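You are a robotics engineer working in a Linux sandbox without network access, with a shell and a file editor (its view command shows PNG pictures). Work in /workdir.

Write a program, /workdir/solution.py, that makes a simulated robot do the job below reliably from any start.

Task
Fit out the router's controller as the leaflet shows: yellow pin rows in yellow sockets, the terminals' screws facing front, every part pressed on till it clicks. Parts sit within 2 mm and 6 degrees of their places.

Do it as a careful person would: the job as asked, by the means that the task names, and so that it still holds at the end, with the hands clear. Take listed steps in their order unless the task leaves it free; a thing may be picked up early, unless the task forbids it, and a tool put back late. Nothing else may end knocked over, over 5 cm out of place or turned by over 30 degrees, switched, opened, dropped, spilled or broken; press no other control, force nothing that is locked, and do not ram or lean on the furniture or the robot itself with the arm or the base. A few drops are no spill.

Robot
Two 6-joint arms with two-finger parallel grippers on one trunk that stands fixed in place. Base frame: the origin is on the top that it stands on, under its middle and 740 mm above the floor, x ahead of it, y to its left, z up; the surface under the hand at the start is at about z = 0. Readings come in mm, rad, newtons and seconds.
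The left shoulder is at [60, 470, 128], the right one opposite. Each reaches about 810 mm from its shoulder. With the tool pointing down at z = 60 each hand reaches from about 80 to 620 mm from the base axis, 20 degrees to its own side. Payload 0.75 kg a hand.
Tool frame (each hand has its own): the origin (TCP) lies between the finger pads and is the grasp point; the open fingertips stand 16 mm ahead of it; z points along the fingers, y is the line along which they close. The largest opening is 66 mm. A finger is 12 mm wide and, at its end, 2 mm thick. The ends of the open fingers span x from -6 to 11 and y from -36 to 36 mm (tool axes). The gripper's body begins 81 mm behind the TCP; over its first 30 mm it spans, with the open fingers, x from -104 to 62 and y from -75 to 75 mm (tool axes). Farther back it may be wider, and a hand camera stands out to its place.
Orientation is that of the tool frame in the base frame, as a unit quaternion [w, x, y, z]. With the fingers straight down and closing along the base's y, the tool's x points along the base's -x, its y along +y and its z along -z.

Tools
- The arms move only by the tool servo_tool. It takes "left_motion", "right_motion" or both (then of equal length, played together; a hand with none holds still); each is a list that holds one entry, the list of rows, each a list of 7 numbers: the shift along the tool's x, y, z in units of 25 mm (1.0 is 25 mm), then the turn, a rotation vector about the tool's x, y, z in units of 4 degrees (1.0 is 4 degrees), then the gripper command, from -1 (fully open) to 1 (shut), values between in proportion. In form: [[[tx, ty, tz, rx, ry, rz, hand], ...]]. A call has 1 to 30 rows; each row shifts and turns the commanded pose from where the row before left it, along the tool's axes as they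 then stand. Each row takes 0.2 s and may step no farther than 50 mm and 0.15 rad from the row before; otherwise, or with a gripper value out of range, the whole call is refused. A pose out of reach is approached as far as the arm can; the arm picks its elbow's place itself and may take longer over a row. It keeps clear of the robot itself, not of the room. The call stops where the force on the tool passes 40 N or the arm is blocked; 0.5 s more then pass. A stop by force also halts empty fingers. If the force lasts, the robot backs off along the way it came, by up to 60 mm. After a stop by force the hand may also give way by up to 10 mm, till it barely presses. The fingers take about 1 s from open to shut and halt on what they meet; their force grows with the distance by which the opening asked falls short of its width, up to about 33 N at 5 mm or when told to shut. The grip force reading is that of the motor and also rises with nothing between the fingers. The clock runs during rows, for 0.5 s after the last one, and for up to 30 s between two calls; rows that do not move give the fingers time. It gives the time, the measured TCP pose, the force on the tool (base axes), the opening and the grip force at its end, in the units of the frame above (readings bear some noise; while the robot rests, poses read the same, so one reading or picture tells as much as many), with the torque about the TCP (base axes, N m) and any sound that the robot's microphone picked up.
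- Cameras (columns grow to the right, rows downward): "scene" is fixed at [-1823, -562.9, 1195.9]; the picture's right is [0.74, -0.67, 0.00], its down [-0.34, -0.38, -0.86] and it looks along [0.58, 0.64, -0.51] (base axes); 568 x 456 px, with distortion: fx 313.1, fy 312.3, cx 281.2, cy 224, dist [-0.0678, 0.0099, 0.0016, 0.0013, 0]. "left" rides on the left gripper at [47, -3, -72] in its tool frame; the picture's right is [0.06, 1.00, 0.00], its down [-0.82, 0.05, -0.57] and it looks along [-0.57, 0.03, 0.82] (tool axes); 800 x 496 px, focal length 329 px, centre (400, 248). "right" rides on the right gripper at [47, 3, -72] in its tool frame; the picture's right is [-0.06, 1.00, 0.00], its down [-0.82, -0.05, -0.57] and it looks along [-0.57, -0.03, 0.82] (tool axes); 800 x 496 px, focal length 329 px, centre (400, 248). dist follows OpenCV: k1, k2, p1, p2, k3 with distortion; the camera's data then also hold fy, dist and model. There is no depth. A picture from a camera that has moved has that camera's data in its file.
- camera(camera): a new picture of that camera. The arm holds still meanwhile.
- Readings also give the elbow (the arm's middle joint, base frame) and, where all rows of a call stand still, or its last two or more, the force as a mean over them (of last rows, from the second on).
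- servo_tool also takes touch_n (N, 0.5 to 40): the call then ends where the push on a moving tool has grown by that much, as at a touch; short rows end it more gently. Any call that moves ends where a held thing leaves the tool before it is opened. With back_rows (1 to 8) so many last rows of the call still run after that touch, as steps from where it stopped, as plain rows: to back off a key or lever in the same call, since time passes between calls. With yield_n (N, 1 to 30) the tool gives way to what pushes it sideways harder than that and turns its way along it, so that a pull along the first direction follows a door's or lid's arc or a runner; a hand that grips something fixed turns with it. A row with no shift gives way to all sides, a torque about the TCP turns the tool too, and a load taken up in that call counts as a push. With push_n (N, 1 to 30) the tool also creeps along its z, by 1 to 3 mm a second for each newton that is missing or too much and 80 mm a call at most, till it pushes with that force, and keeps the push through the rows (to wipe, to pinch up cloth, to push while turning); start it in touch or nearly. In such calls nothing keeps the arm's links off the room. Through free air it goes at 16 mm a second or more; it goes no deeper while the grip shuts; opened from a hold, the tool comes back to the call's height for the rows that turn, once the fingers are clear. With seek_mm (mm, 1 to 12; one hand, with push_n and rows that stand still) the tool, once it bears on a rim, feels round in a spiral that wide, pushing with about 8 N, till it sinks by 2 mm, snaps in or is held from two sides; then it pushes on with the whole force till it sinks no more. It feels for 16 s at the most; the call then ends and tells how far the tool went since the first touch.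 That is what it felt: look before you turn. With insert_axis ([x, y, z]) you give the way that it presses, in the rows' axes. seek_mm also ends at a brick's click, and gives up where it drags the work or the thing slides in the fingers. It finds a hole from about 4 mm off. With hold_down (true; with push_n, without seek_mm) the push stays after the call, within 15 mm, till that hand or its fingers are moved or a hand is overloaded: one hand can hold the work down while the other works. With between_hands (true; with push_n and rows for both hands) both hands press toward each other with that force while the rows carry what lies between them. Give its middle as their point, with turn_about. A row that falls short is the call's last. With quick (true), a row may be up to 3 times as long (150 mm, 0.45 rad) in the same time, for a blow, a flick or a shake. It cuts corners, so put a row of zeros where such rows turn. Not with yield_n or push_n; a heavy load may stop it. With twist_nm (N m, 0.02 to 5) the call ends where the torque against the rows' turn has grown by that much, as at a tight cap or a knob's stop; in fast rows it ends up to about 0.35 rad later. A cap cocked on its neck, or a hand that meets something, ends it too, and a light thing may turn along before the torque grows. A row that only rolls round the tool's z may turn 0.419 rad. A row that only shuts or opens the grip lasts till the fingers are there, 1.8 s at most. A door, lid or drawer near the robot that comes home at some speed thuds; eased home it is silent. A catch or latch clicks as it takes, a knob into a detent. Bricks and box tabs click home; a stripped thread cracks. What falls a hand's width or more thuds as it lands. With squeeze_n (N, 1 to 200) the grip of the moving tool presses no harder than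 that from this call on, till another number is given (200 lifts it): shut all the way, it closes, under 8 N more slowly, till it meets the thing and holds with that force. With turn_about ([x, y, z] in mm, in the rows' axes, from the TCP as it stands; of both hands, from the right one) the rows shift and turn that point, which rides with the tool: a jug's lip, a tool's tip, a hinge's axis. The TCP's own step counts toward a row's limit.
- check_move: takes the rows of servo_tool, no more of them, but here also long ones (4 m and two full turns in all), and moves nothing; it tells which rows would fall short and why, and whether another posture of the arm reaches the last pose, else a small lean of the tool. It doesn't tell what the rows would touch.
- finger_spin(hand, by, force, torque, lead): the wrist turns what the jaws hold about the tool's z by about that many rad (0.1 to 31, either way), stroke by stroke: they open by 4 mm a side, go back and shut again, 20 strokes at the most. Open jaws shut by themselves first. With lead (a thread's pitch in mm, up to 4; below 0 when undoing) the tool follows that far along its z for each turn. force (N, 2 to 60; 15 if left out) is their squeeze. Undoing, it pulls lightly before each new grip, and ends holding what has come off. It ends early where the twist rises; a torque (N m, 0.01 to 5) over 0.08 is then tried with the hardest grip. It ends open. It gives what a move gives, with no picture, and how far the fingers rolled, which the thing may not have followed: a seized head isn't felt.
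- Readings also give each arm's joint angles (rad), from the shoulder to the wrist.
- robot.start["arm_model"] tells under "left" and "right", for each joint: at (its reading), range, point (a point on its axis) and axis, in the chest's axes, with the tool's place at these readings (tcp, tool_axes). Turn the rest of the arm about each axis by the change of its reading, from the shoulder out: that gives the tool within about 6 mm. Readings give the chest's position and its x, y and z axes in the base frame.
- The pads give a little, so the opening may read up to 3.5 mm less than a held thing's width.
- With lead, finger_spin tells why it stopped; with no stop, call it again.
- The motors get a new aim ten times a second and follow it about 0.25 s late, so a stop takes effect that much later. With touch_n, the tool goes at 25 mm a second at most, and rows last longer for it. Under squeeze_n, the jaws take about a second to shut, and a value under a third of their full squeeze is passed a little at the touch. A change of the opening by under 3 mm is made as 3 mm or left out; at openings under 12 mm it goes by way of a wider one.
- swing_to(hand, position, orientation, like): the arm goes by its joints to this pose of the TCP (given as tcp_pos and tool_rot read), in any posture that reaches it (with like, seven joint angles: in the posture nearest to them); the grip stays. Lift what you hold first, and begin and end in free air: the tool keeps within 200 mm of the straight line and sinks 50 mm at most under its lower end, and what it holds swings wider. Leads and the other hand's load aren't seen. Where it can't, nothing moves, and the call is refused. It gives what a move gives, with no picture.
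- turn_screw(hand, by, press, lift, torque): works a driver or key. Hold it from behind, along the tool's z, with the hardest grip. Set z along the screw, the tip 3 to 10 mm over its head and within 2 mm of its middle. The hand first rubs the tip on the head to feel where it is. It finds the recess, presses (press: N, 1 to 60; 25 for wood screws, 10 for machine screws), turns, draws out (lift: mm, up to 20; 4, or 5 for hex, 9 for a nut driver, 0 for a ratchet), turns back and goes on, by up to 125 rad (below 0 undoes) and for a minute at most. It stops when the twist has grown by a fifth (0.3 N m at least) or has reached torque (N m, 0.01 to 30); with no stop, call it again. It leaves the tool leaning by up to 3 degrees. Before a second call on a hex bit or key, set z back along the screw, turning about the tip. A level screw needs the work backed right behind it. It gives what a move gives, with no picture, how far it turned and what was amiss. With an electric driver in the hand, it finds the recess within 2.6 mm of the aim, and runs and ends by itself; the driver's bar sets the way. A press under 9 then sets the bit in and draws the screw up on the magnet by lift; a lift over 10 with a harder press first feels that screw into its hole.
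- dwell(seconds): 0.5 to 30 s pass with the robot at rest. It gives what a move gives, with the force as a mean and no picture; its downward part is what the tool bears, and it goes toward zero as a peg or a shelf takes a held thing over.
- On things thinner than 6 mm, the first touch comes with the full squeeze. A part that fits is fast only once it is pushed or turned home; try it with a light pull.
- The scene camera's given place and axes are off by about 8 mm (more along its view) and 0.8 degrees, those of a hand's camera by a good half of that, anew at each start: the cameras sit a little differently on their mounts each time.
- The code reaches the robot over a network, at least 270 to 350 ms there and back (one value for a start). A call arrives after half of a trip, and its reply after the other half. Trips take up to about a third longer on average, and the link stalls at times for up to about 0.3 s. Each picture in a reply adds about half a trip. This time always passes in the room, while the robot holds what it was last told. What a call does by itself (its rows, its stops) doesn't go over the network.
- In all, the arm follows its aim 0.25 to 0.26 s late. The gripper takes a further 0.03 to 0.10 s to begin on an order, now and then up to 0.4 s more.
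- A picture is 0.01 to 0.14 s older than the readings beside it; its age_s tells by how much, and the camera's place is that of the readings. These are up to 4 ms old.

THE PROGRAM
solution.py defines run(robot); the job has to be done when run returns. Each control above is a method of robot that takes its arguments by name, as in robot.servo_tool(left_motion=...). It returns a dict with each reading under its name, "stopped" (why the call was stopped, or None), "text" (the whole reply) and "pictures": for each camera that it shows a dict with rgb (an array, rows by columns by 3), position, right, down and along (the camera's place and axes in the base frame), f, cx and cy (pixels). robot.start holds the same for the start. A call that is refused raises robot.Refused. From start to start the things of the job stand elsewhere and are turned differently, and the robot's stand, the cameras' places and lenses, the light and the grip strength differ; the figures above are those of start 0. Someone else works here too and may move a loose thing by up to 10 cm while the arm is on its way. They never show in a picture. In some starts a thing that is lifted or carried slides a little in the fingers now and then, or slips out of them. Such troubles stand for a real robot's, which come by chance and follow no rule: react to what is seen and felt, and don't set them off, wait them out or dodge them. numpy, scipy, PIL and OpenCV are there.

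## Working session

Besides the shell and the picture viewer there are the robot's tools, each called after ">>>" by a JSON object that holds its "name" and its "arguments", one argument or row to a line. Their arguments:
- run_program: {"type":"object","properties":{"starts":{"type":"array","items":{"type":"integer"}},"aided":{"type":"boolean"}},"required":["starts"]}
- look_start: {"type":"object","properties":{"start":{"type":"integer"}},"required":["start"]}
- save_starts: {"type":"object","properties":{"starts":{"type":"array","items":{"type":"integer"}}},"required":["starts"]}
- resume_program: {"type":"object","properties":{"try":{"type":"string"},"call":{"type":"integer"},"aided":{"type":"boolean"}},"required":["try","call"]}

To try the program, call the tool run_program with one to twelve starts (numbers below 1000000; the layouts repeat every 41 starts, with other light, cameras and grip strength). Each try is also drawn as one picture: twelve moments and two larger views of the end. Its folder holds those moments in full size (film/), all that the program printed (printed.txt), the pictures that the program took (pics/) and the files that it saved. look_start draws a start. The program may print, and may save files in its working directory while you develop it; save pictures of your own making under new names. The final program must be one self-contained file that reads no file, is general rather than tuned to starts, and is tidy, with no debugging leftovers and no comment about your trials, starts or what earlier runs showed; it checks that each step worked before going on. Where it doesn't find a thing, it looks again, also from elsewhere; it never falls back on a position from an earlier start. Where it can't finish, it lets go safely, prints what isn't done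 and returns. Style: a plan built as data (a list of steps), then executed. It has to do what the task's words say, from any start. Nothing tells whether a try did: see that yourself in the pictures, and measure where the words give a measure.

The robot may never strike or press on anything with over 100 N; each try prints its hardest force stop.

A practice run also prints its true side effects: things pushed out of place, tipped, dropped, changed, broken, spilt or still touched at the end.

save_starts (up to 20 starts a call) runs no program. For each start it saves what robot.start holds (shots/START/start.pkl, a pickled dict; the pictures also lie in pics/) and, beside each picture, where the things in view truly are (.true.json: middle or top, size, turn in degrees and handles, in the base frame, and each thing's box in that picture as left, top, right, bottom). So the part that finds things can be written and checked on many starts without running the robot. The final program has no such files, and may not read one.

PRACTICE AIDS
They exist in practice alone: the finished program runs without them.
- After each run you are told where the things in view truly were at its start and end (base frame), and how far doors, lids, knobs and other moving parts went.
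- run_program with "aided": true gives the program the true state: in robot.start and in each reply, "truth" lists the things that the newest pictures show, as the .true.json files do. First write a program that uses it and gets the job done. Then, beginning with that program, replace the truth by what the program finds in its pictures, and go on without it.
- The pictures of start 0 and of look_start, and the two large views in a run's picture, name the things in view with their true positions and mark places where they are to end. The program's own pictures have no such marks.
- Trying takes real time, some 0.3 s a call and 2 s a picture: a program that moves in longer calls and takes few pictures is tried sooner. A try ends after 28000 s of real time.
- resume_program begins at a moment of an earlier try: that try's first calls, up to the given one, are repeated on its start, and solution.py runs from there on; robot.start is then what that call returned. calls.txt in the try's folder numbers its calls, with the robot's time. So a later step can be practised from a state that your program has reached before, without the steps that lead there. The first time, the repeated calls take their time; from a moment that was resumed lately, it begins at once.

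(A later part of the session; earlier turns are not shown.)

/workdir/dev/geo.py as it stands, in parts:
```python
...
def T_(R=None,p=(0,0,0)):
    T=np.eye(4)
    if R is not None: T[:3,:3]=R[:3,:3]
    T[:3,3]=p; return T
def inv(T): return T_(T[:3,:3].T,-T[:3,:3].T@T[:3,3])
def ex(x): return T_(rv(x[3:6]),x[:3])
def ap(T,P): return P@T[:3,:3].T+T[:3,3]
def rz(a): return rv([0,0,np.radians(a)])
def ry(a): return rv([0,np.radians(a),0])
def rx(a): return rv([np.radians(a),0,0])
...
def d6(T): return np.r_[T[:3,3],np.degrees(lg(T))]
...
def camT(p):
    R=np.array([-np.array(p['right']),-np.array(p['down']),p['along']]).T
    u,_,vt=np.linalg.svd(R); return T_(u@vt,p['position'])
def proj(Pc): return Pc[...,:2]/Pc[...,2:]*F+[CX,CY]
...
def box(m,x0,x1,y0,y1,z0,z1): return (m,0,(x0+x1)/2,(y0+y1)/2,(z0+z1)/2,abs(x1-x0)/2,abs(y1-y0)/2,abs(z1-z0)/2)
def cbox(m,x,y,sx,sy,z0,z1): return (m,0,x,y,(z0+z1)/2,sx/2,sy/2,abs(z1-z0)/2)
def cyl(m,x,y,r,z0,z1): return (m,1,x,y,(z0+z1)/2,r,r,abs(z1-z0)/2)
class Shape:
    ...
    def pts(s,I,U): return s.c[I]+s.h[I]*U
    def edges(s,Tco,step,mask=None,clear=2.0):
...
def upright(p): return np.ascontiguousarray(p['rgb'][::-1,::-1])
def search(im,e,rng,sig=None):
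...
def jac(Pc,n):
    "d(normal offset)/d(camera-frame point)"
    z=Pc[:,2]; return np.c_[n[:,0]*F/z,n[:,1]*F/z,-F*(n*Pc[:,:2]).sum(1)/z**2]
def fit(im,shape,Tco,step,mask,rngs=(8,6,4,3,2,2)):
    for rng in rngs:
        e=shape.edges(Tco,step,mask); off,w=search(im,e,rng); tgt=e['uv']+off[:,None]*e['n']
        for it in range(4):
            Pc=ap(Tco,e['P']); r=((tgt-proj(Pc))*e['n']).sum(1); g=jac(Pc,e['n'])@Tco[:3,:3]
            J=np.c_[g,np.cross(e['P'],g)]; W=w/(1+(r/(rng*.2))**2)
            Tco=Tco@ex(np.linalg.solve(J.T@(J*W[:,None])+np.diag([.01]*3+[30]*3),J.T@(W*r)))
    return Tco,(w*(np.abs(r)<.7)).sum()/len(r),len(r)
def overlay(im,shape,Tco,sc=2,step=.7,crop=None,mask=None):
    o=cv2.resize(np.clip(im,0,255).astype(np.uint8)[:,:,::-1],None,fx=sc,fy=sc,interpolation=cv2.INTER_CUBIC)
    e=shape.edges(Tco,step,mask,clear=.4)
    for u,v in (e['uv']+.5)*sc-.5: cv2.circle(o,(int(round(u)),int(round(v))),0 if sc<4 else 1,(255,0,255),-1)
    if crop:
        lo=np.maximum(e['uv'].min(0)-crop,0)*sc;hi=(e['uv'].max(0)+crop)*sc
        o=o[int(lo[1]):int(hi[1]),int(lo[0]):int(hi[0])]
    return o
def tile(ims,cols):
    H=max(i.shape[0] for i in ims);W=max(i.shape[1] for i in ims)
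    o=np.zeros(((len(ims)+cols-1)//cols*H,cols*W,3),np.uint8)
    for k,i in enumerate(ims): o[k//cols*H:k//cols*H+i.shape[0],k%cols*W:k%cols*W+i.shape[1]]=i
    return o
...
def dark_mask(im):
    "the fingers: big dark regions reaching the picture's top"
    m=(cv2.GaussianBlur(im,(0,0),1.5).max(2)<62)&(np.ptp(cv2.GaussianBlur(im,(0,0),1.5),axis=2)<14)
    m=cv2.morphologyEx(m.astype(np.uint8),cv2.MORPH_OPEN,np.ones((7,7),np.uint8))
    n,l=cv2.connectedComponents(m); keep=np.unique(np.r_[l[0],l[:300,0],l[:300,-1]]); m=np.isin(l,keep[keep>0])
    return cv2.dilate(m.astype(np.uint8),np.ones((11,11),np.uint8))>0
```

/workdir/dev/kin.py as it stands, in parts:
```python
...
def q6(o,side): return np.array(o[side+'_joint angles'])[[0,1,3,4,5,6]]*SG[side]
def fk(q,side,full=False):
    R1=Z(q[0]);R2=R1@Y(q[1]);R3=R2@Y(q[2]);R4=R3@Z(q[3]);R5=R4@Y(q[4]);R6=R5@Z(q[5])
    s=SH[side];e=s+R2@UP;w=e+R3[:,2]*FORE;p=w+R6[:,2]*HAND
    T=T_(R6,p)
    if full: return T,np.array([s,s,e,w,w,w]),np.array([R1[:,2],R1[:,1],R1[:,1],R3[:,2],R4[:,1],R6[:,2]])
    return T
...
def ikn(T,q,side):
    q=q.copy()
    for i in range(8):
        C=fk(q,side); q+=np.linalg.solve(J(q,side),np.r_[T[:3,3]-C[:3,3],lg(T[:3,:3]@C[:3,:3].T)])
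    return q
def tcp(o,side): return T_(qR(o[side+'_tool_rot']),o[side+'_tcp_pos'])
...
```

View /tmp/v/a.png

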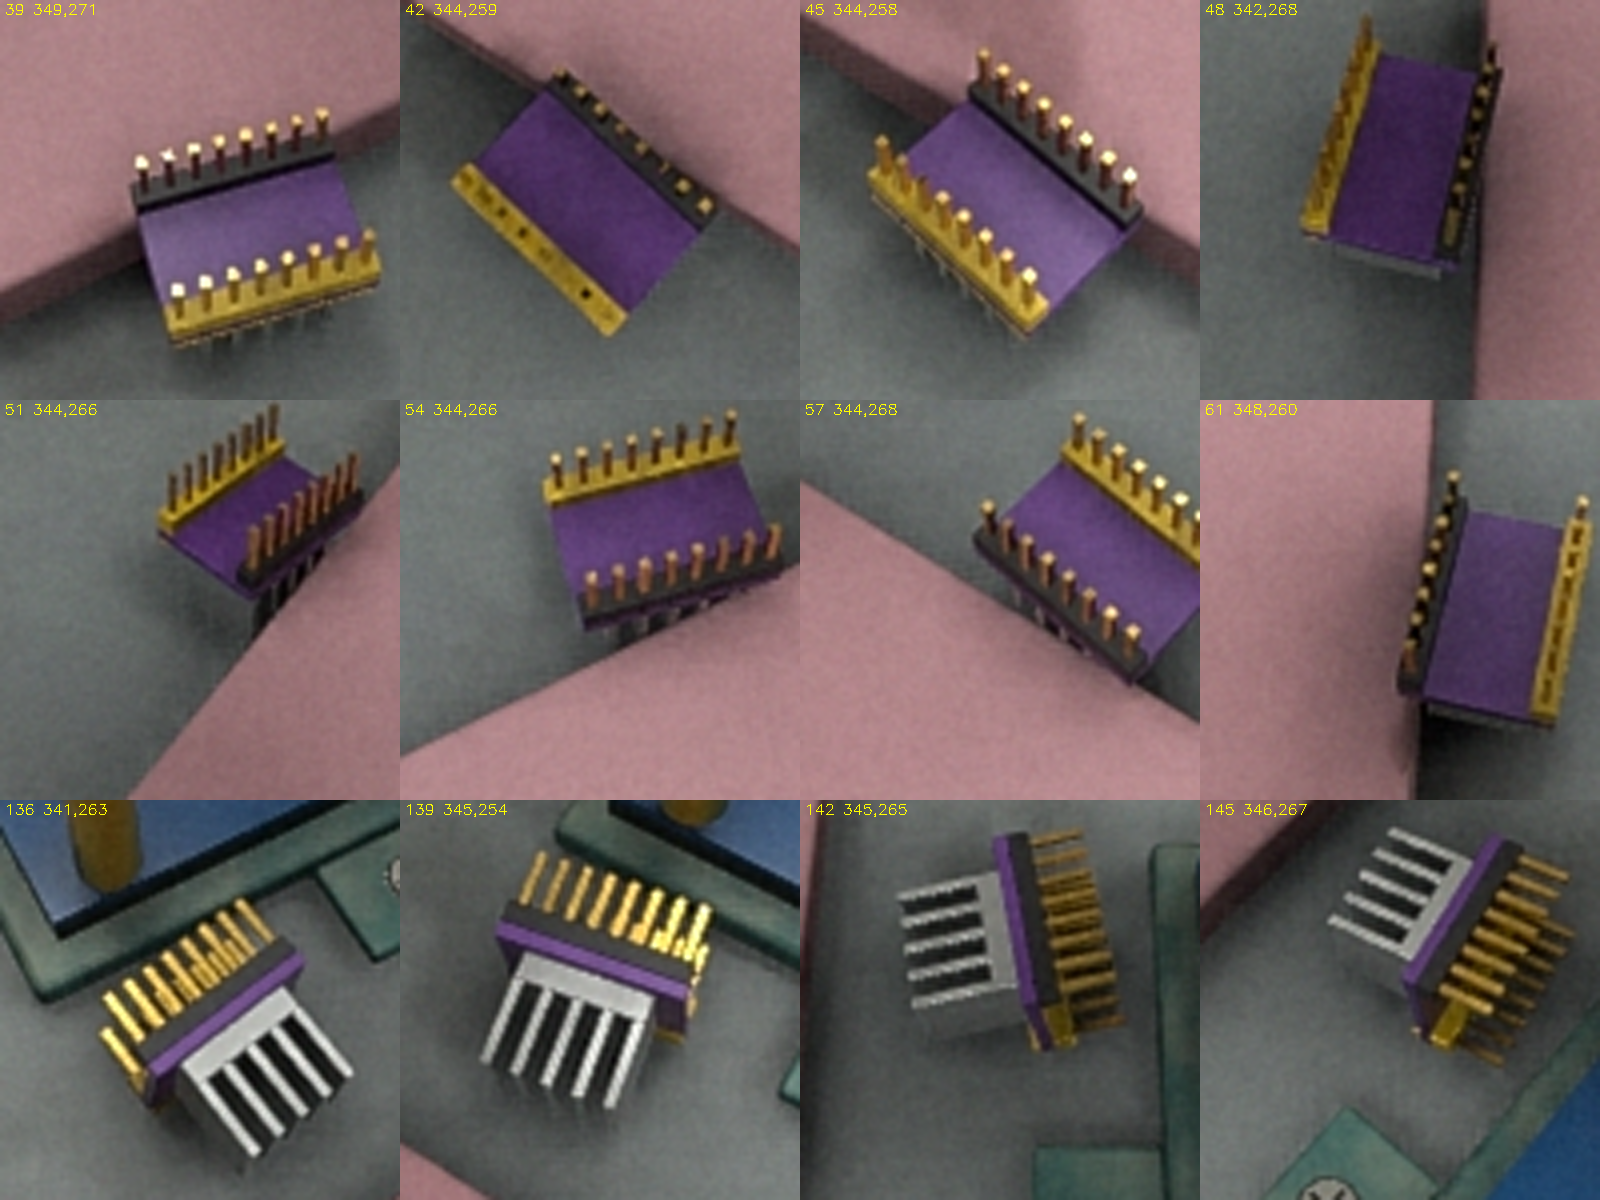

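View /tmp/v/b.png

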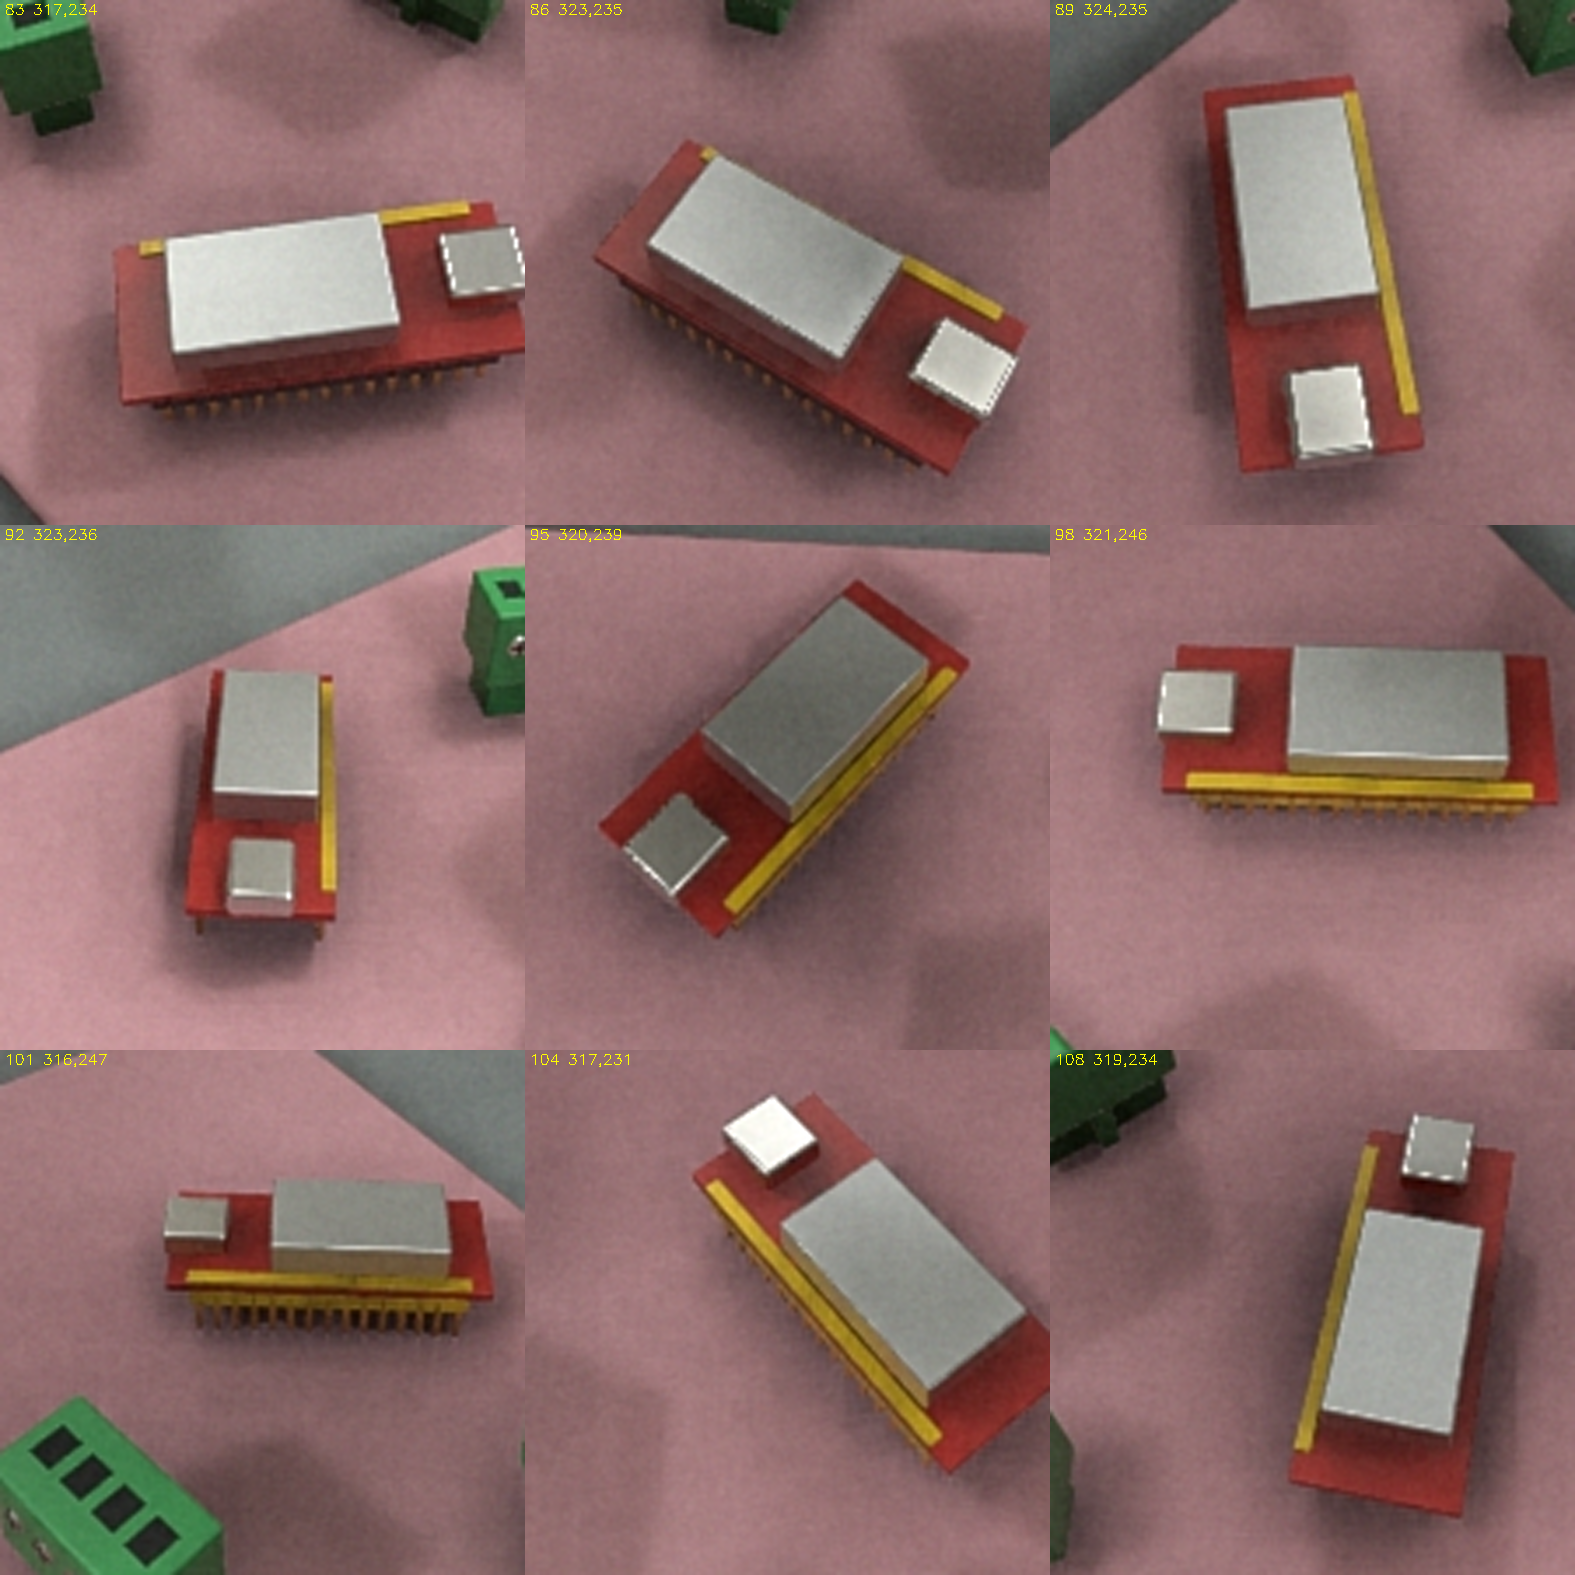

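View /tmp/v/c.png

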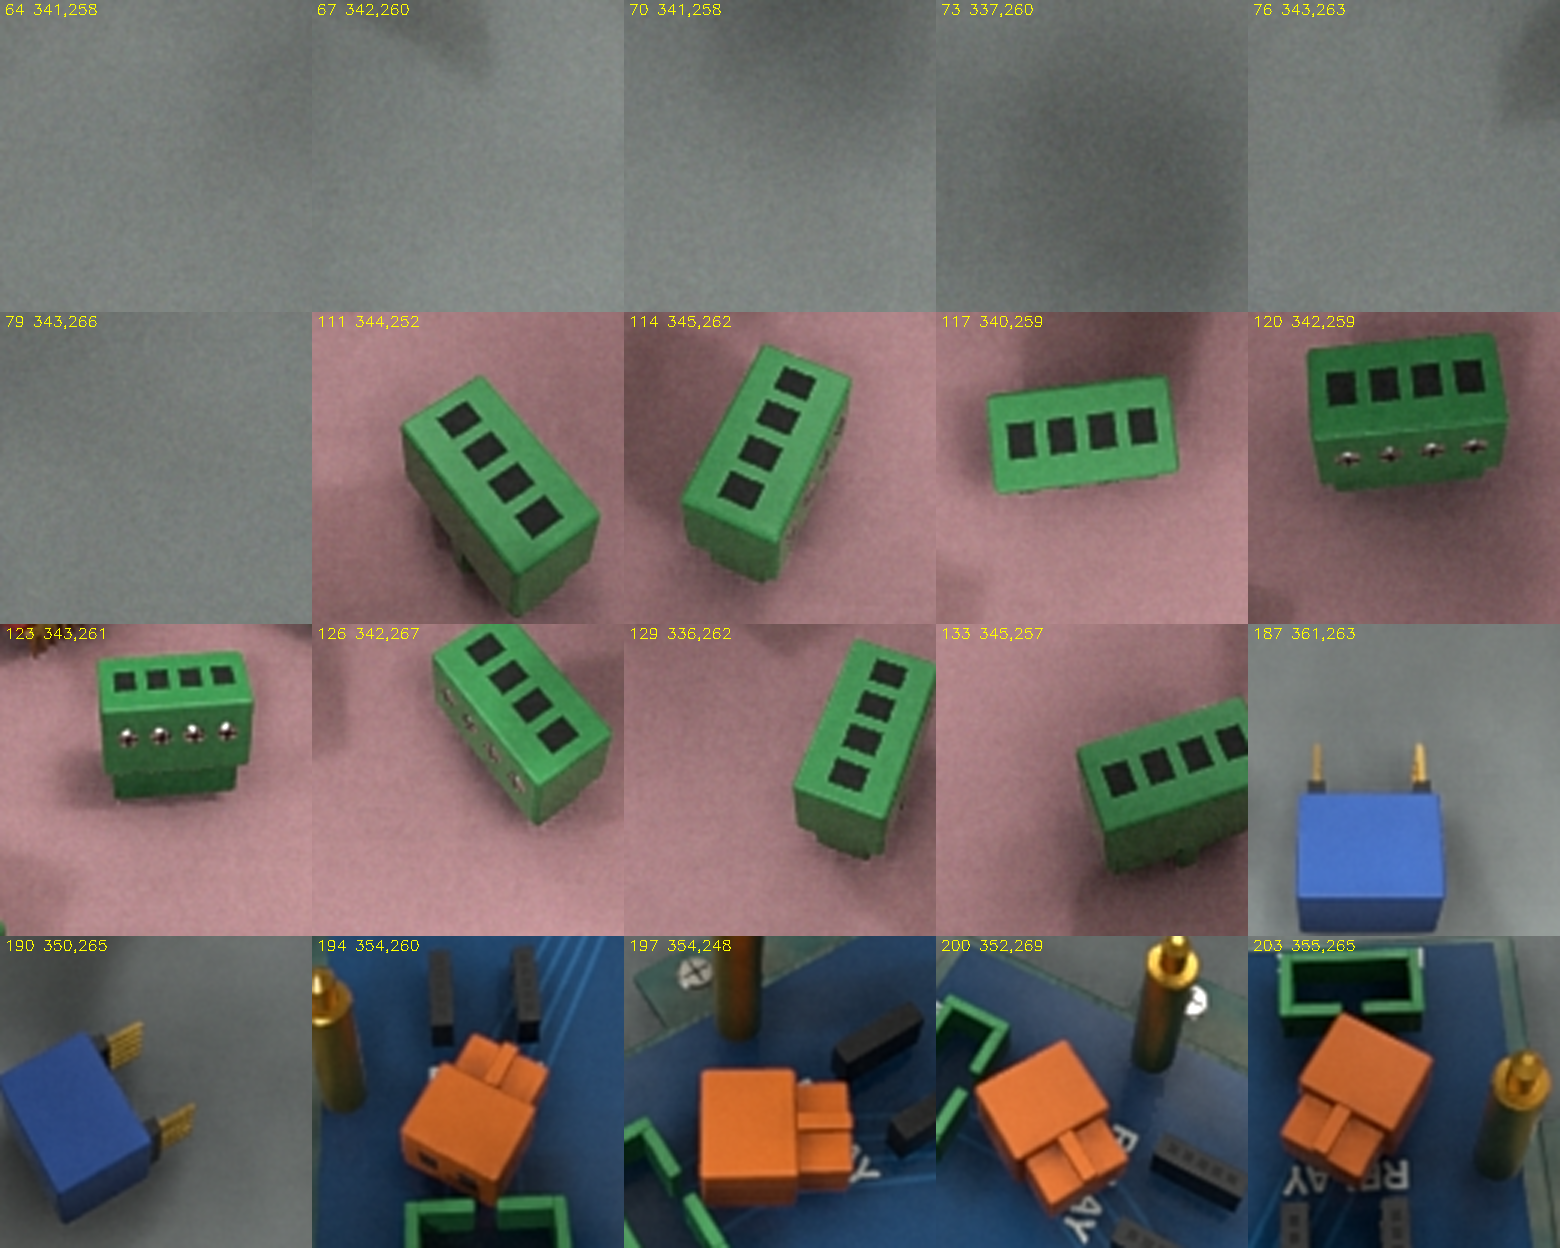

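View /tmp/v/d.png

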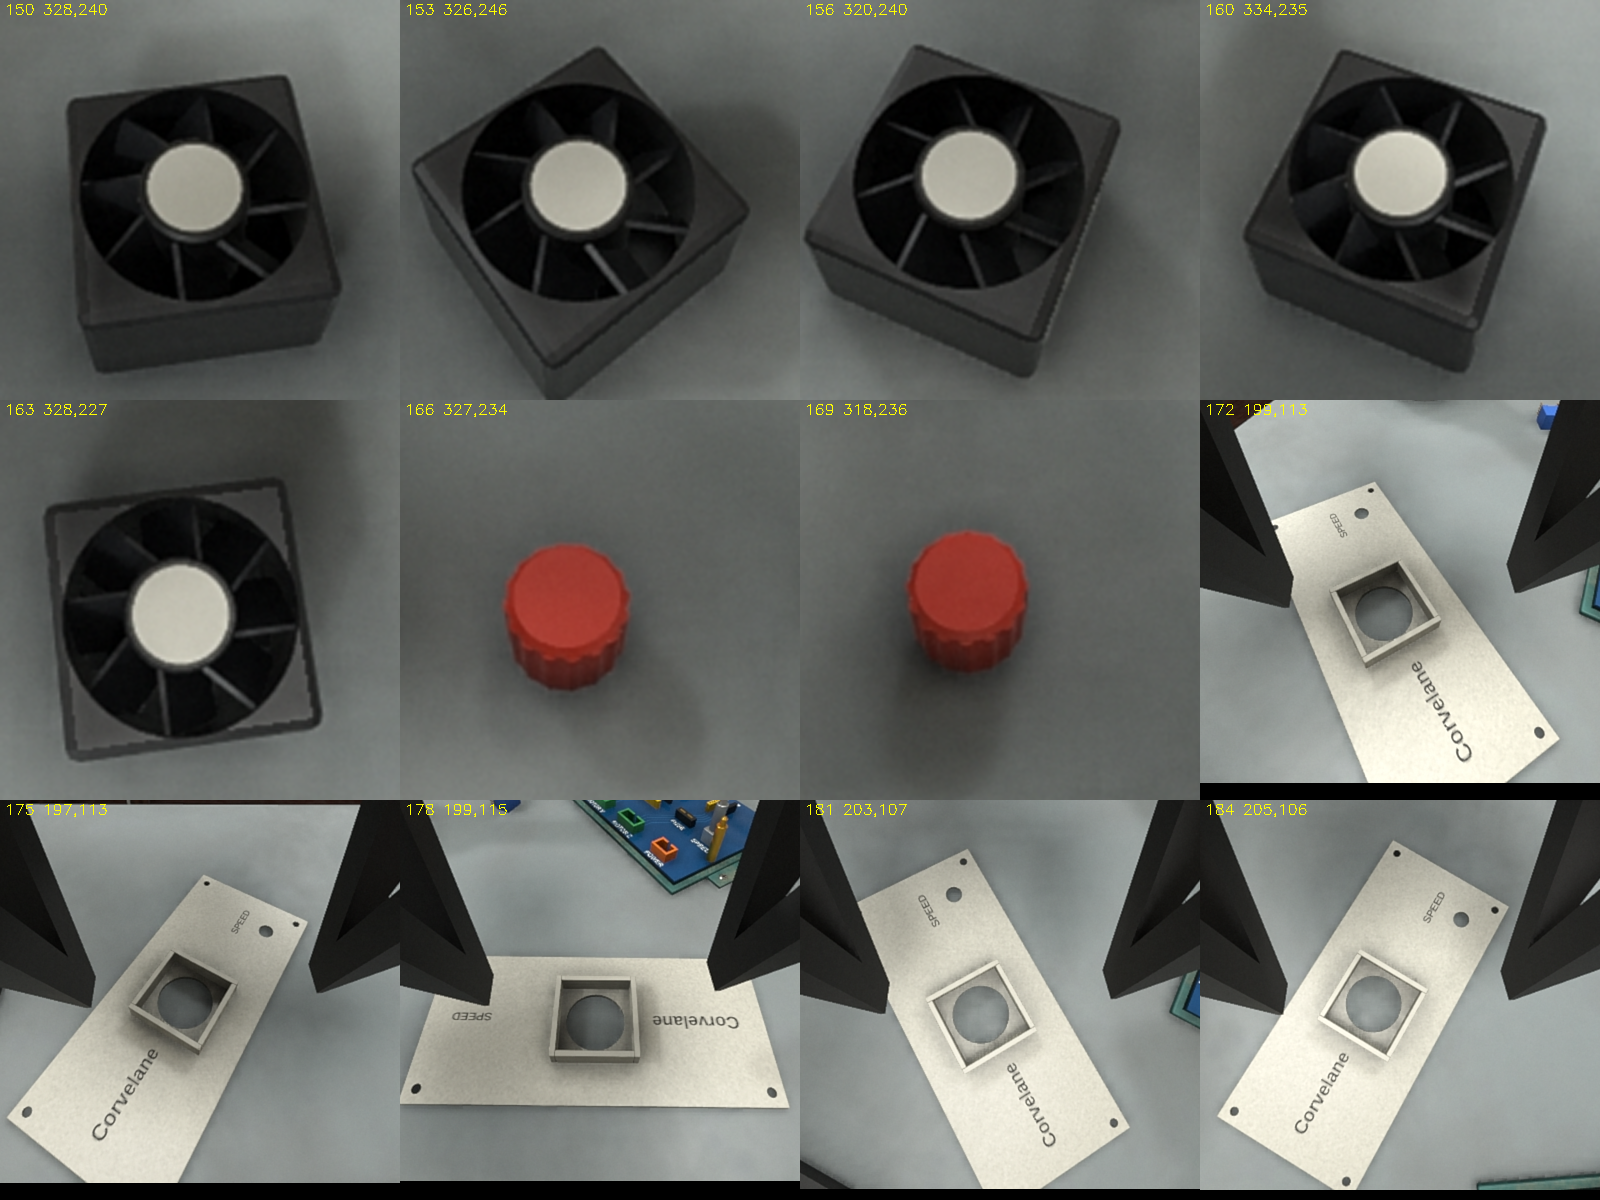

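```bash
cd /workdir/dev; cat > t8.py <<'E'
# calibration of start 1 -> cal1.pkl
from kin import *
from scipy.optimize import least_squares
L=pickle.load(open('../runs/005_start1/log.pkl','rb'))
par,V=pickle.load(open('board2.pkl','rb'))
print({k:round(v,2) for k,v in par.items()})
MM={};D={}
for side in ('right','left'):
    M=np.mean([inv(tcp(e['last'],side))@camT(e['pic']) for e in L if e['kind']=='pic' and e['side']==side],0);u,_,vt=np.linalg.svd(M[:3,:3]);M[:3,:3]=u@vt
    MM[side]=M;D[side]=[]
    for i,T in V:
        if i<1000 and L[i]['side']==side:
            e=L[i];D[side].append((ikn(camT(e['pic'])@inv(M),q6(e['last'],side),side),inv(T)))
def cam(x,q,side): return fk(q+x[:6]*.01,side)@MM[side]@ex(np.r_[x[6:9],x[9:12]*.01])
def res(x):
    B=T_(rz(x[26]),[x[24],x[25],0])
    return np.concatenate([d6(inv(inv(B)@cam(x[12*k:],q,s))@T)*[1,1,1,3,3,3] for k,s in enumerate(('right','left')) for q,T in D[s]]+[x[:24]*.15])
x0=np.zeros(27);x0[24:26]=263,-102
x=least_squares(res,x0).x
print(x[:12],x[12:24],x[24:],len(D['right']),len(D['left']));print(res(x)[:-24].reshape(-1,6).std(0))
pickle.dump((x,MM),open('cal1.pkl','wb'))
L=pickle.load(open('../runs/006_start1/log.pkl','rb'))
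for t in L[0]['o'].get('truth',[]): print(t)
E
python3 t8.py; cat ../shots/1/pics/*scene.true.json | head -c 3500
```

```text
{'L': np.float64(123.81), 'W': np.float64(189.78), 'zp': 10.0, 'zb': np.float64(4.4), 'bL': np.float64(133.44), 'bW': np.float64(199.31), 'zs': np.float64(18.13), 'sw': np.float64(4.07), 'dl': np.float64(22.96), 'dx': np.float64(34.0), 'dX': 46.0, 'dY': np.float64(-0.01), 'dZ': -46.0, 'dg': np.float64(6.35), 'mx': np.float64(-4.99), 'my': np.float64(8.0), 'mg': np.float64(7.62), 'ml': np.float64(40.8), 'fx': np.float64(-4.97), 'fy': np.float64(-41.05), 'fw': np.float64(6.25), 'fl': np.float64(21.08), 'fz': np.float64(18.07), 'rx': np.float64(-4.98), 'ry': np.float64(65.99), 'rg': np.float64(7.62), 'rl': np.float64(15.3), 'tx': np.float64(-50.0), 't1': np.float64(68.01), 't2': np.float64(24.01), 't3': np.float64(-20.0), 't4': np.float64(-65.99), 'tl': np.float64(24.35), 'pl': np.float64(18.37), 'tw': np.float64(12.18), 'tz': np.float64(18.63), 'wall': np.float64(1.82), 'key': np.float64(2.06), 'py': np.float64(91.05), 'pxf': np.float64(-20.95), 'pxb': np.float64(53.03), 'pr': np.float64(3.88), 'pz': np.float64(41.16), 'qr': np.float64(2.13), 'qz': np.float64(47.11), 'sx': np.float64(-4.99), 'sy': np.float64(-74.01), 'sb': np.float64(11.79), 'sbz': np.float64(21.55), 'sr': np.float64(4.45), 'sz': np.float64(44.89), 's2r': np.float64(2.96), 's2z': np.float64(57.56), 'cr': np.float64(2.84), 'cz': np.float64(15.9), 'ex': np.float64(-0.26), 'el': np.float64(59.22), 'ey': np.float64(113.95), 'ez': np.float64(2.44)}
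[ 0.51 -0.4  -0.38 -2.01 -0.57  0.35 -0.22 -0.07 -1.52  0.36  0.12  0.22] [ 0.37  0.3  -0.17 -2.67 -1.64  1.76 -1.43  2.76  4.59  0.48  0.45  1.02] [ 268.91 -101.88   -0.28] 18 10
[0.87 0.49 0.66 0.3  0.45 0.38]
{"time_s": 0.0, "things": [{"name": "stepper driver", "centre": [318.0, 17.0, 7.0], "size": [15.0, 20.0, 22.0], "yaw": 100.0, "tilt": 100, "foot_top_z": [-2.0, 17.0]}, {"name": "processor module", "centre": [324.0, 157.0, 18.0], "size": [45.0, 18.0, 16.0], "yaw": -39.0, "tilt": 0, "foot_top_z": [10.0, 26.0]}, {"name": "fuse", "centre": [299.0, 301.0, 2.0], "size": [19.0, 5.0, 19.0], "yaw": 44.0, "tilt": 87, "foot_top_z": [-1.0, 6.0]}, {"name": "motor terminal", "centre": [322.0, 105.0, 21.0], "size": [23.0, 12.0, 22.0], "yaw": -117.0, "tilt": 0, "foot_top_z": [10.0, 32.0]}, {"name": "cover", "centre": [97.0, -255.0, 8.0], "size": [196.0, 88.0, 15.0], "yaw": 147.0, "tilt": 0, "foot_top_z": [0.0, 15.0], "box": [393, 272, 435, 292]}, {"name": "fan", "centre": [319.0, -274.0, 14.0], "size": [40.0, 40.0, 28.0], "yaw": -85.0, "tilt": 0, "foot_top_z": [0.0, 28.0]}, {"name": "speed knob", "centre": [400.0, -179.0, 9.0], "size": [20.0, 20.0, 18.0], "yaw": -1.0, "tilt": 0, "foot_top_z": [0.0, 18.0]}, {"name": "controller leaflet", "centre": [550.0, -163.0, 133.0], "size": [420.0, 193.0, 265.0], "yaw": -86.0, "tilt": 0, "foot_top_z": [0.0, 265.0], "box": [426, 198, 526, 280]}]}
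```

```bash
cd /workdir/dev; cat > pmodel.py <<'E'
from geo import *
def pins(m,n,along,off,w,z0,z1):
    return [cbox(m,*(((i-(n-1)/2)*2.54,off) if along=='x' else (off,(i-(n-1)/2)*2.54)),w,w,z0,z1) for i in range(n)]
PP=dict(
 driver=dict(pw=.9,z1=6,z2=8.5,z3=10.1,z4=13,z5=22,L=20.3,W=15.2,hw=2.5,hl=20.3,sx=13,sy=13,fw=1.1,g=6.35,st=.3),
 module=dict(pw=.9,z1=6,z2=8.5,z3=10.1,z5=16,L=45,W=18,hw=2.5,hl=38.1,cy0=-18,cy1=6,cw=12,uy0=14.5,uy1=22.5,uw=7.5,uz=13.5,g=7.62,sw=1.8,sx=7.8,st=.3),
 relay=dict(pw=.9,z1=6,z2=8.5,z5=24,L=20,W=16,hw=2.5,hl=12.7,g=7.62),
 motor=dict(z1=8,z5=22,L=23,W=11.5,fl=20,fw=8,kw=3,kx=5.5,bx=0,hx=0,hw=5,hl=3.6,sz=16,sr=1.5,pitch=5.08),
 power=dict(z1=8,z5=22,L=17,W=11.5,fl=14,fw=8,kw=3,kx=5.5,bx=0,hx=0,hw=5,hl=3.6,sz=16,sr=1.5,pitch=7.62),
 fan=dict(W=40,z5=28,r=19,hr=8,hz=28.1),
 knob=dict(r=9.8,z5=18),
 cover=dict(L=196,W=88,z1=3,z5=15,co=47,ci=41,r=17,hx=37,hy=91,hr=2.5,sx=-21,sy=-74,sr=5,cx=0,cy=0))
def driver(p):
    g=type('o',(),p)
    P=[cbox('purple',0,0,g.L,g.W,g.z2,g.z3),cbox('yellow',0,g.g,g.hl,g.hw,g.z1,g.z2),cbox('black',0,-g.g,g.hl,g.hw,g.z1,g.z2),cbox('alu',0,0,g.sx,g.sy,g.z3,g.z4)]
    P+=[cbox('alu',i*(g.sx-g.fw)/4,0,g.fw,g.sy,g.z4,g.z5) for i in range(-2,3)]+[cbox('black',0,0,g.sx-1,g.sy-.6,g.z4,g.z5-.3)]
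    return Shape(P+pins('gold',8,'x',g.g,g.pw,0,g.z1)+pins('gold',8,'x',-g.g,g.pw,0,g.z1))
def module(p):
    g=type('o',(),p)
    P=[cbox('red',0,0,g.W,g.L,g.z2,g.z3),cbox('yellow',-g.g,0,g.hw,g.hl,g.z1,g.z2),cbox('black',g.g,0,g.hw,g.hl,g.z1,g.z2),
       box('metal',-g.cw/2,g.cw/2,g.cy0,g.cy1,g.z3,g.z5),box('metal',-g.uw/2,g.uw/2,g.uy0,g.uy1,g.z3,g.uz),cbox('yellow',-g.sx,0,g.sw,g.hl,g.z3,g.z3+g.st)]
    return Shape(P+pins('gold',15,'y',g.g,g.pw,0,g.z1)+pins('gold',15,'y',-g.g,g.pw,0,g.z1))
def relay(p):
    g=type('o',(),p)
    P=[cbox('blue',0,0,g.W,g.L,g.z2,g.z5)]+[cbox('black',0,s*g.g,g.hl,g.hw,g.z1,g.z2) for s in (-1,1)]
    return Shape(P+pins('gold',5,'x',g.g,g.pw,0,g.z1)+pins('gold',5,'x',-g.g,g.pw,0,g.z1))
def term(m,n):
    def f(p):
        g=type('o',(),p)
        P=[cbox(m,g.bx,0,g.W,g.L,g.z1,g.z5),cbox(m,0,0,g.fw,g.fl,0,g.z1),box(m,0,g.kx,-g.kw/2,g.kw/2,0,g.z1)]
        for i in range(n):
            y=(i-(n-1)/2)*g.pitch
            P+=[cbox('black',g.hx,y,g.hw,g.hl,g.z5-1,g.z5+.05),cbox('metal',g.bx-g.W/2,y,.3,2*g.sr,g.sz-g.sr,g.sz+g.sr)]
        return Shape(P)
    return f
def fan(p):
    g=type('o',(),p); return Shape([cbox('black',0,0,g.W,g.W,0,g.z5),cyl('hole',0,0,g.r,1,g.z5+.05),cyl('white',0,0,g.hr,1,g.hz)])
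def knob(p):
    g=type('o',(),p); return Shape([cyl('red',0,0,g.r,0,g.z5)])
def cover(p):
    g=type('o',(),p); P=[cbox('cream',0,0,g.W,g.L,0,g.z1),cyl('hole',g.cx,g.cy,g.r,1,g.z1+.05),cyl('hole',g.sx,g.sy,g.sr,1,g.z1+.05)]
    w=(g.co-g.ci)/2;c=(g.co+g.ci)/4
    for s in (-1,1):
        P+=[cbox('cream',g.cx+s*c,g.cy,w,g.co,g.z1,g.z5),cbox('cream',g.cx,g.cy+s*c,g.co,w,g.z1,g.z5)]+[cyl('hole',s*g.hx,t*g.hy,g.hr,1,g.z1+.05) for t in (-1,1)]
    return Shape(P)
MK=dict(driver=driver,module=module,relay=relay,motor=term('green',4),power=term('orange',2),fan=fan,knob=knob,cover=cover)
E
cat > t9.py <<'E'
from kin import *
from pmodel import *
import sys
L=pickle.load(open('../runs/006_start1/log.pkl','rb'))
x,MM=pickle.load(open('cal1.pkl','rb'))
def cam(e):
    side=e['side'];k=0 if side=='right' else 12
    q=ikn(camT(e['pic'])@inv(MM[side]),q6(e['last'],side),side);y=x[k:]
    return fk(q+y[:6]*.01,side)@MM[side]@ex(np.r_[y[6:9],y[9:12]*.01])
seen={}
for e in L:
    if e['kind']=='pic':
        for t in e['truth'] or []: seen[(t['name'],tuple(t['centre']))]=t
for t in seen.values(): print(t['name'],t['centre'],t['yaw'],t['tilt'])
G=[('driver','driver',[278,238,11],[rx(180)]),('driver','driver2',[318,17,7],[rx(100)]),('module','module',[324,157,18],[np.eye(3)]),('motor','term',[276,134,21],[np.eye(3)]),
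 ('relay','relay',[140,-16,8],[ry(90)]),('power','power',[238,-32,16],[ry(-90)]),('fan','fan',[319,-274,14],[np.eye(3)]),('knob','knob',[400,-179,9],[np.eye(3)]),('cover','cover',[97,-255,8],[np.eye(3)])]
out={}
for kind,tag,c,Rs in G:
    sh=MK[kind](PP[kind]);h=PP[kind]['z5']/2
    V=[(i,cv2.GaussianBlur(upright(e['pic']).astype(np.float32),(0,0),.6),cam(e)) for i,e in enumerate(L) if e['kind']=='pic' and e['tag']==tag]
    V=[(i,im,C,dark_mask(im) if kind!='fan' else None) for i,im,C in V]
    best=[]
    step=3 if kind=='cover' else 1.
    for yaw in range(0,360,10):
        T=T_(rz(yaw)@Rs[0],c)@T_(None,[0,0,-h]);q=0
        for i,im,C,m in V[:3]: q+=fit(im,sh,inv(C)@T,step,m,(6,4,2))[1]
        best.append((q/len(V[:3]),yaw))
    best.sort(reverse=True);print(tag,[(round(q,2),y) for q,y in best[:6]],flush=True)
    out[tag]=(kind,c,Rs[0],h,best,V)
pickle.dump(out,open('/tmp/init.pkl','wb'))
E
time python3 t9.py
```

```text
driver [(np.float32(0.45), 350), (np.float32(0.45), 170), (np.float32(0.36), 260), (np.float32(0.36), 80), (np.float32(0.35), 180), (np.float32(0.35), 0)]
driver2 [(np.float32(0.44), 190), (np.float32(0.38), 200), (np.float32(0.35), 180), (np.float32(0.35), 0), (np.float32(0.34), 110), (np.float32(0.34), 170)]
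module [(np.float32(0.49), 50), (np.float32(0.39), 40), (np.float32(0.36), 230), (np.float32(0.34), 60), (np.float32(0.19), 240), (np.float32(0.19), 30)]
term [(np.float32(0.3), 180), (np.float32(0.27), 0), (np.float32(0.26), 190), (np.float32(0.25), 200), (np.float32(0.24), 10), (np.float32(0.23), 170)]
relay [(np.float32(0.37), 300), (np.float32(0.33), 310), (np.float32(0.32), 20), (np.float32(0.3), 30), (np.float32(0.27), 320), (np.float32(0.26), 280)]
power [(np.float32(0.45), 240), (np.float32(0.42), 60), (np.float32(0.4), 330), (np.float32(0.39), 150), (np.float32(0.38), 230), (np.float32(0.34), 70)]
fan [(np.float32(0.8), 270), (np.float32(0.8), 180), (np.float32(0.8), 90), (np.float32(0.8), 0), (np.float32(0.69), 280), (np.float32(0.69), 190)]
knob [(np.float32(0.6), 290), (np.float32(0.6), 200), (np.float32(0.6), 110), (np.float32(0.6), 20), (np.float32(0.59), 270), (np.float32(0.59), 180)]
cover [(np.float32(0.31), 60), (np.float32(0.31), 330), (np.float32(0.31), 240), (np.float32(0.3), 150), (np.float32(0.18), 230), (np.float32(0.18), 140)]
real	0m19.373s
user	0m17.259s
sys	0m0.994s
```

```bash
cd /workdir/dev; cat >> geo.py <<'E'
def bundle2(make,par,groups,step,rngs=(6,5,4,3,3,2,2,1.5),fixed=(),pw=.5,sp=1.,sr=.004):
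    "groups: [[T_obj,[[im,C,mask,corr]...]]]; object pose, per-view corrections (prior), dims"
    keys=[k for k in par if k not in fixed]; par=dict(par); p0=dict(par);n=len(keys)
    N=n+sum(6+6*len(g[1]) for g in groups)
    for ri,rng in enumerate(rngs):
        sh=make(par); obs={}
        for gi,g in enumerate(groups):
            for vi,(im,C,mask,c) in enumerate(g[1]):
                e=sh.edges(inv(C)@g[0]@ex(c),step,mask,clear=1.5); off,w=search(im,e,rng); obs[gi,vi]=(e,e['uv']+off[:,None]*e['n'],w)
        for it in range(3):
            sh=make(par); ds=[make({**par,k:par[k]+.01}) for k in keys]
            H=np.zeros((N,N)); b=np.zeros(N); rr=[];o=n;idx=[]
            for gi,g in enumerate(groups):
                og=o;o+=6;H[og:og+6,og:og+6]+=np.diag([.01]*3+[10]*3)
                for vi,(im,C,mask,c) in enumerate(g[1]):
                    e,tgt,w=obs[gi,vi];T=inv(C)@g[0]@ex(c);P=sh.pts(e['I'],e['U']);Pc=ap(T,P); r=((tgt-proj(Pc))*e['n']).sum(1); gg=jac(Pc,e['n'])@T[:3,:3]
                    Jp=np.c_[gg,np.cross(P,gg)]
                    J=np.c_[np.array([((d.pts(e['I'],e['U'])-P)*gg).sum(1)*100 for d in ds]).reshape(n,-1).T,Jp,Jp]
                    W=w/(1+(r/(rng*.25))**2); ix=np.r_[:n,og:og+6,o:o+6]
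                    H[np.ix_(ix,ix)]+=J.T@(J*W[:,None]); b[ix]+=J.T@(W*r); rr.append(r[w>.5])
                    pr=np.array([4/sp**2]*3+[4/sr**2]*3);H[o:o+6,o:o+6]+=np.diag(pr);b[o:o+6]-=pr*c;idx.append((c,o));o+=6
                idx.append((g,og))
            k_=pw*(100 if ri==0 else 1)
            H[:n,:n]+=np.eye(n)*k_; b[:n]+=k_*np.array([p0[k]-par[k] for k in keys])
            x=np.linalg.solve(H,b)
            for k,d in zip(keys,x): par[k]+=d
            for a,o in idx:
                if isinstance(a,list): a[0]=a[0]@ex(x[o:o+6])
                else: a+=x[o:o+6]
    rr=np.concatenate(rr);sd=np.sqrt(np.diag(np.linalg.inv(H)))[:n]
    print('n',len(rr),'mad',np.median(np.abs(rr)).round(3),', '.join(f'{k}={par[k]:.2f}'+(f'(?{s:.1f})' if s>.3 else '') for k,s in zip(keys,sd)))
    return par
E
cat > t10.py <<'E'
from kin import *
from pmodel import *
import sys
I=pickle.load(open('/tmp/init.pkl','rb'))
YAW=dict(driver=[('driver',170),('driver2',190)],module=[('module',230)],motor=[('term',0)],relay=[('relay',300)],power=[('power',150)],fan=[('fan',90)],knob=[('knob',0)],cover=[('cover',60)])
FIX=dict(driver=('g','z5','st'),module=('g','z5','st'),motor=('z5',),power=('z5',),relay=('z5','g'),fan=('z5',),knob=('z5',),cover=('z5','hx','hy'))
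for a in sys.argv[1:]:
    kind,*y=a.split(':');groups=[]
    for k,(tag,yaw) in enumerate(YAW[kind]):
        if y: yaw=float(y[k])
        _,c,R,h,best,V=I[tag]
        groups.append([T_(rz(yaw)@R,c)@T_(None,[0,0,-h]),[[im,C,m,np.zeros(6)] for i,im,C,m in V]])
    step=2 if kind=='cover' else .7
    par=bundle2(MK[kind],PP[kind],groups,step,fixed=FIX[kind],rngs=(9,7,5,4,3,3,2,2,1.5))
    sh=MK[kind](par);ims=[]
    for g in groups:
        print(kind,ap(g[0],np.array([0,0,par['z5']/2])),np.degrees(np.arccos(g[0][2,2])),np.std([v[3] for v in g[1]],0))
        for im,C,m,c in g[1]: ims.append(overlay(im,sh,inv(C)@g[0]@ex(c),sc=dict(cover=1,module=3,fan=3).get(kind,5),crop=8,mask=m,step=step))
    cv2.imwrite(f'/tmp/v/{kind}.png',tile(ims,4));pickle.dump((par,groups),open(f'/tmp/fit_{kind}.pkl','wb'))
E
time python3 t10.py driver module motor relay power fan knob cover
```

```text
n 1698 mad 0.39 pw=0.63, z1=8.17, z2=10.43, z3=10.14(?0.3), z4=12.76, L=20.06, W=15.87, hw=1.60, hl=20.29(?0.3), sx=11.04, sy=12.66, fw=0.75
driver [279.62 236.71  13.11] 178.14284521201773 [0.94 0.46 0.26 0.   0.   0.  ]
driver [319.28  14.17   6.78] 104.88849043772986 [0.28 0.06 0.29 0.   0.   0.  ]
n 1589 mad 0.255 pw=1.12, z1=6.91, z2=9.43, z3=10.88, L=40.03, W=18.05, hw=2.73, hl=38.25, cy0=-19.40, cy1=5.78(?0.3), cw=13.22, uy0=14.21, uy1=22.03, uw=13.17, uz=16.01, sw=2.31, sx=7.95
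module [325.12 156.87  16.68] 0.1742921310734914 [0.31 0.38 0.24 0.   0.   0.  ]
n 794 mad 0.242 z1=4.98(?0.5), L=20.88, W=8.39, fl=19.93, fw=7.67, kw=2.99(?1.4), kx=4.09, bx=-0.87, hx=-2.82(?0.6), hw=3.59(?1.3), hl=4.35(?0.4), sz=15.63(?0.3), sr=0.65, pitch=5.56
motor [278.67 133.19  20.43] 4.148283954746685 [0.34 0.26 0.13 0.   0.   0.  ]
n 271 mad 0.205 pw=0.40, z1=7.80, z2=9.63, L=19.54, W=15.34(?0.8), hw=1.30(?0.5), hl=12.52(?1.2)
relay [142.39 -16.17   7.08] 102.12492050579189 [0.08 0.11 0.58 0.   0.   0.  ]
n 522 mad 0.534 z1=5.44, L=16.35, W=13.22(?0.4), fl=13.27(?0.3), fw=9.47(?0.8), kw=3.00(?0.7), kx=6.25(?0.6), bx=-0.88(?0.5), hx=-3.44(?0.6), hw=8.53(?0.7), hl=5.23, sz=16.00(?1.4), sr=1.50(?1.4), pitch=8.04
power [238.27 -33.44  17.81] 74.02097185906182 [0.12 0.59 0.61 0.   0.   0.  ]
n 1084 mad 0.173 W=38.93, r=18.44, hr=7.62, hz=28.31
fan [ 321.13 -275.46   14.54] 0.11951789863605641 [0.36 0.15 0.45 0.   0.   0.  ]
n 163 mad 0.328 r=9.98
knob [ 401.13 -180.66    6.21] 4.207945654703804 [0.09 0.01 0.02 0.   0.   0.  ]
n 807 mad 0.151 L=195.54, W=87.61, z1=3.00(?1.4), co=43.75, ci=42.77, r=18.86, hr=2.31, sx=-20.33(?0.7), sy=-74.13(?1.1), sr=4.44(?0.7), cx=1.46, cy=1.45
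cover [  99.11 -258.82    5.49] 0.5639391808712798 [0.72 1.08 0.33 0.   0.   0.  ]
real	0m5.115s
user	0m4.517s
sys	0m1.025s
```

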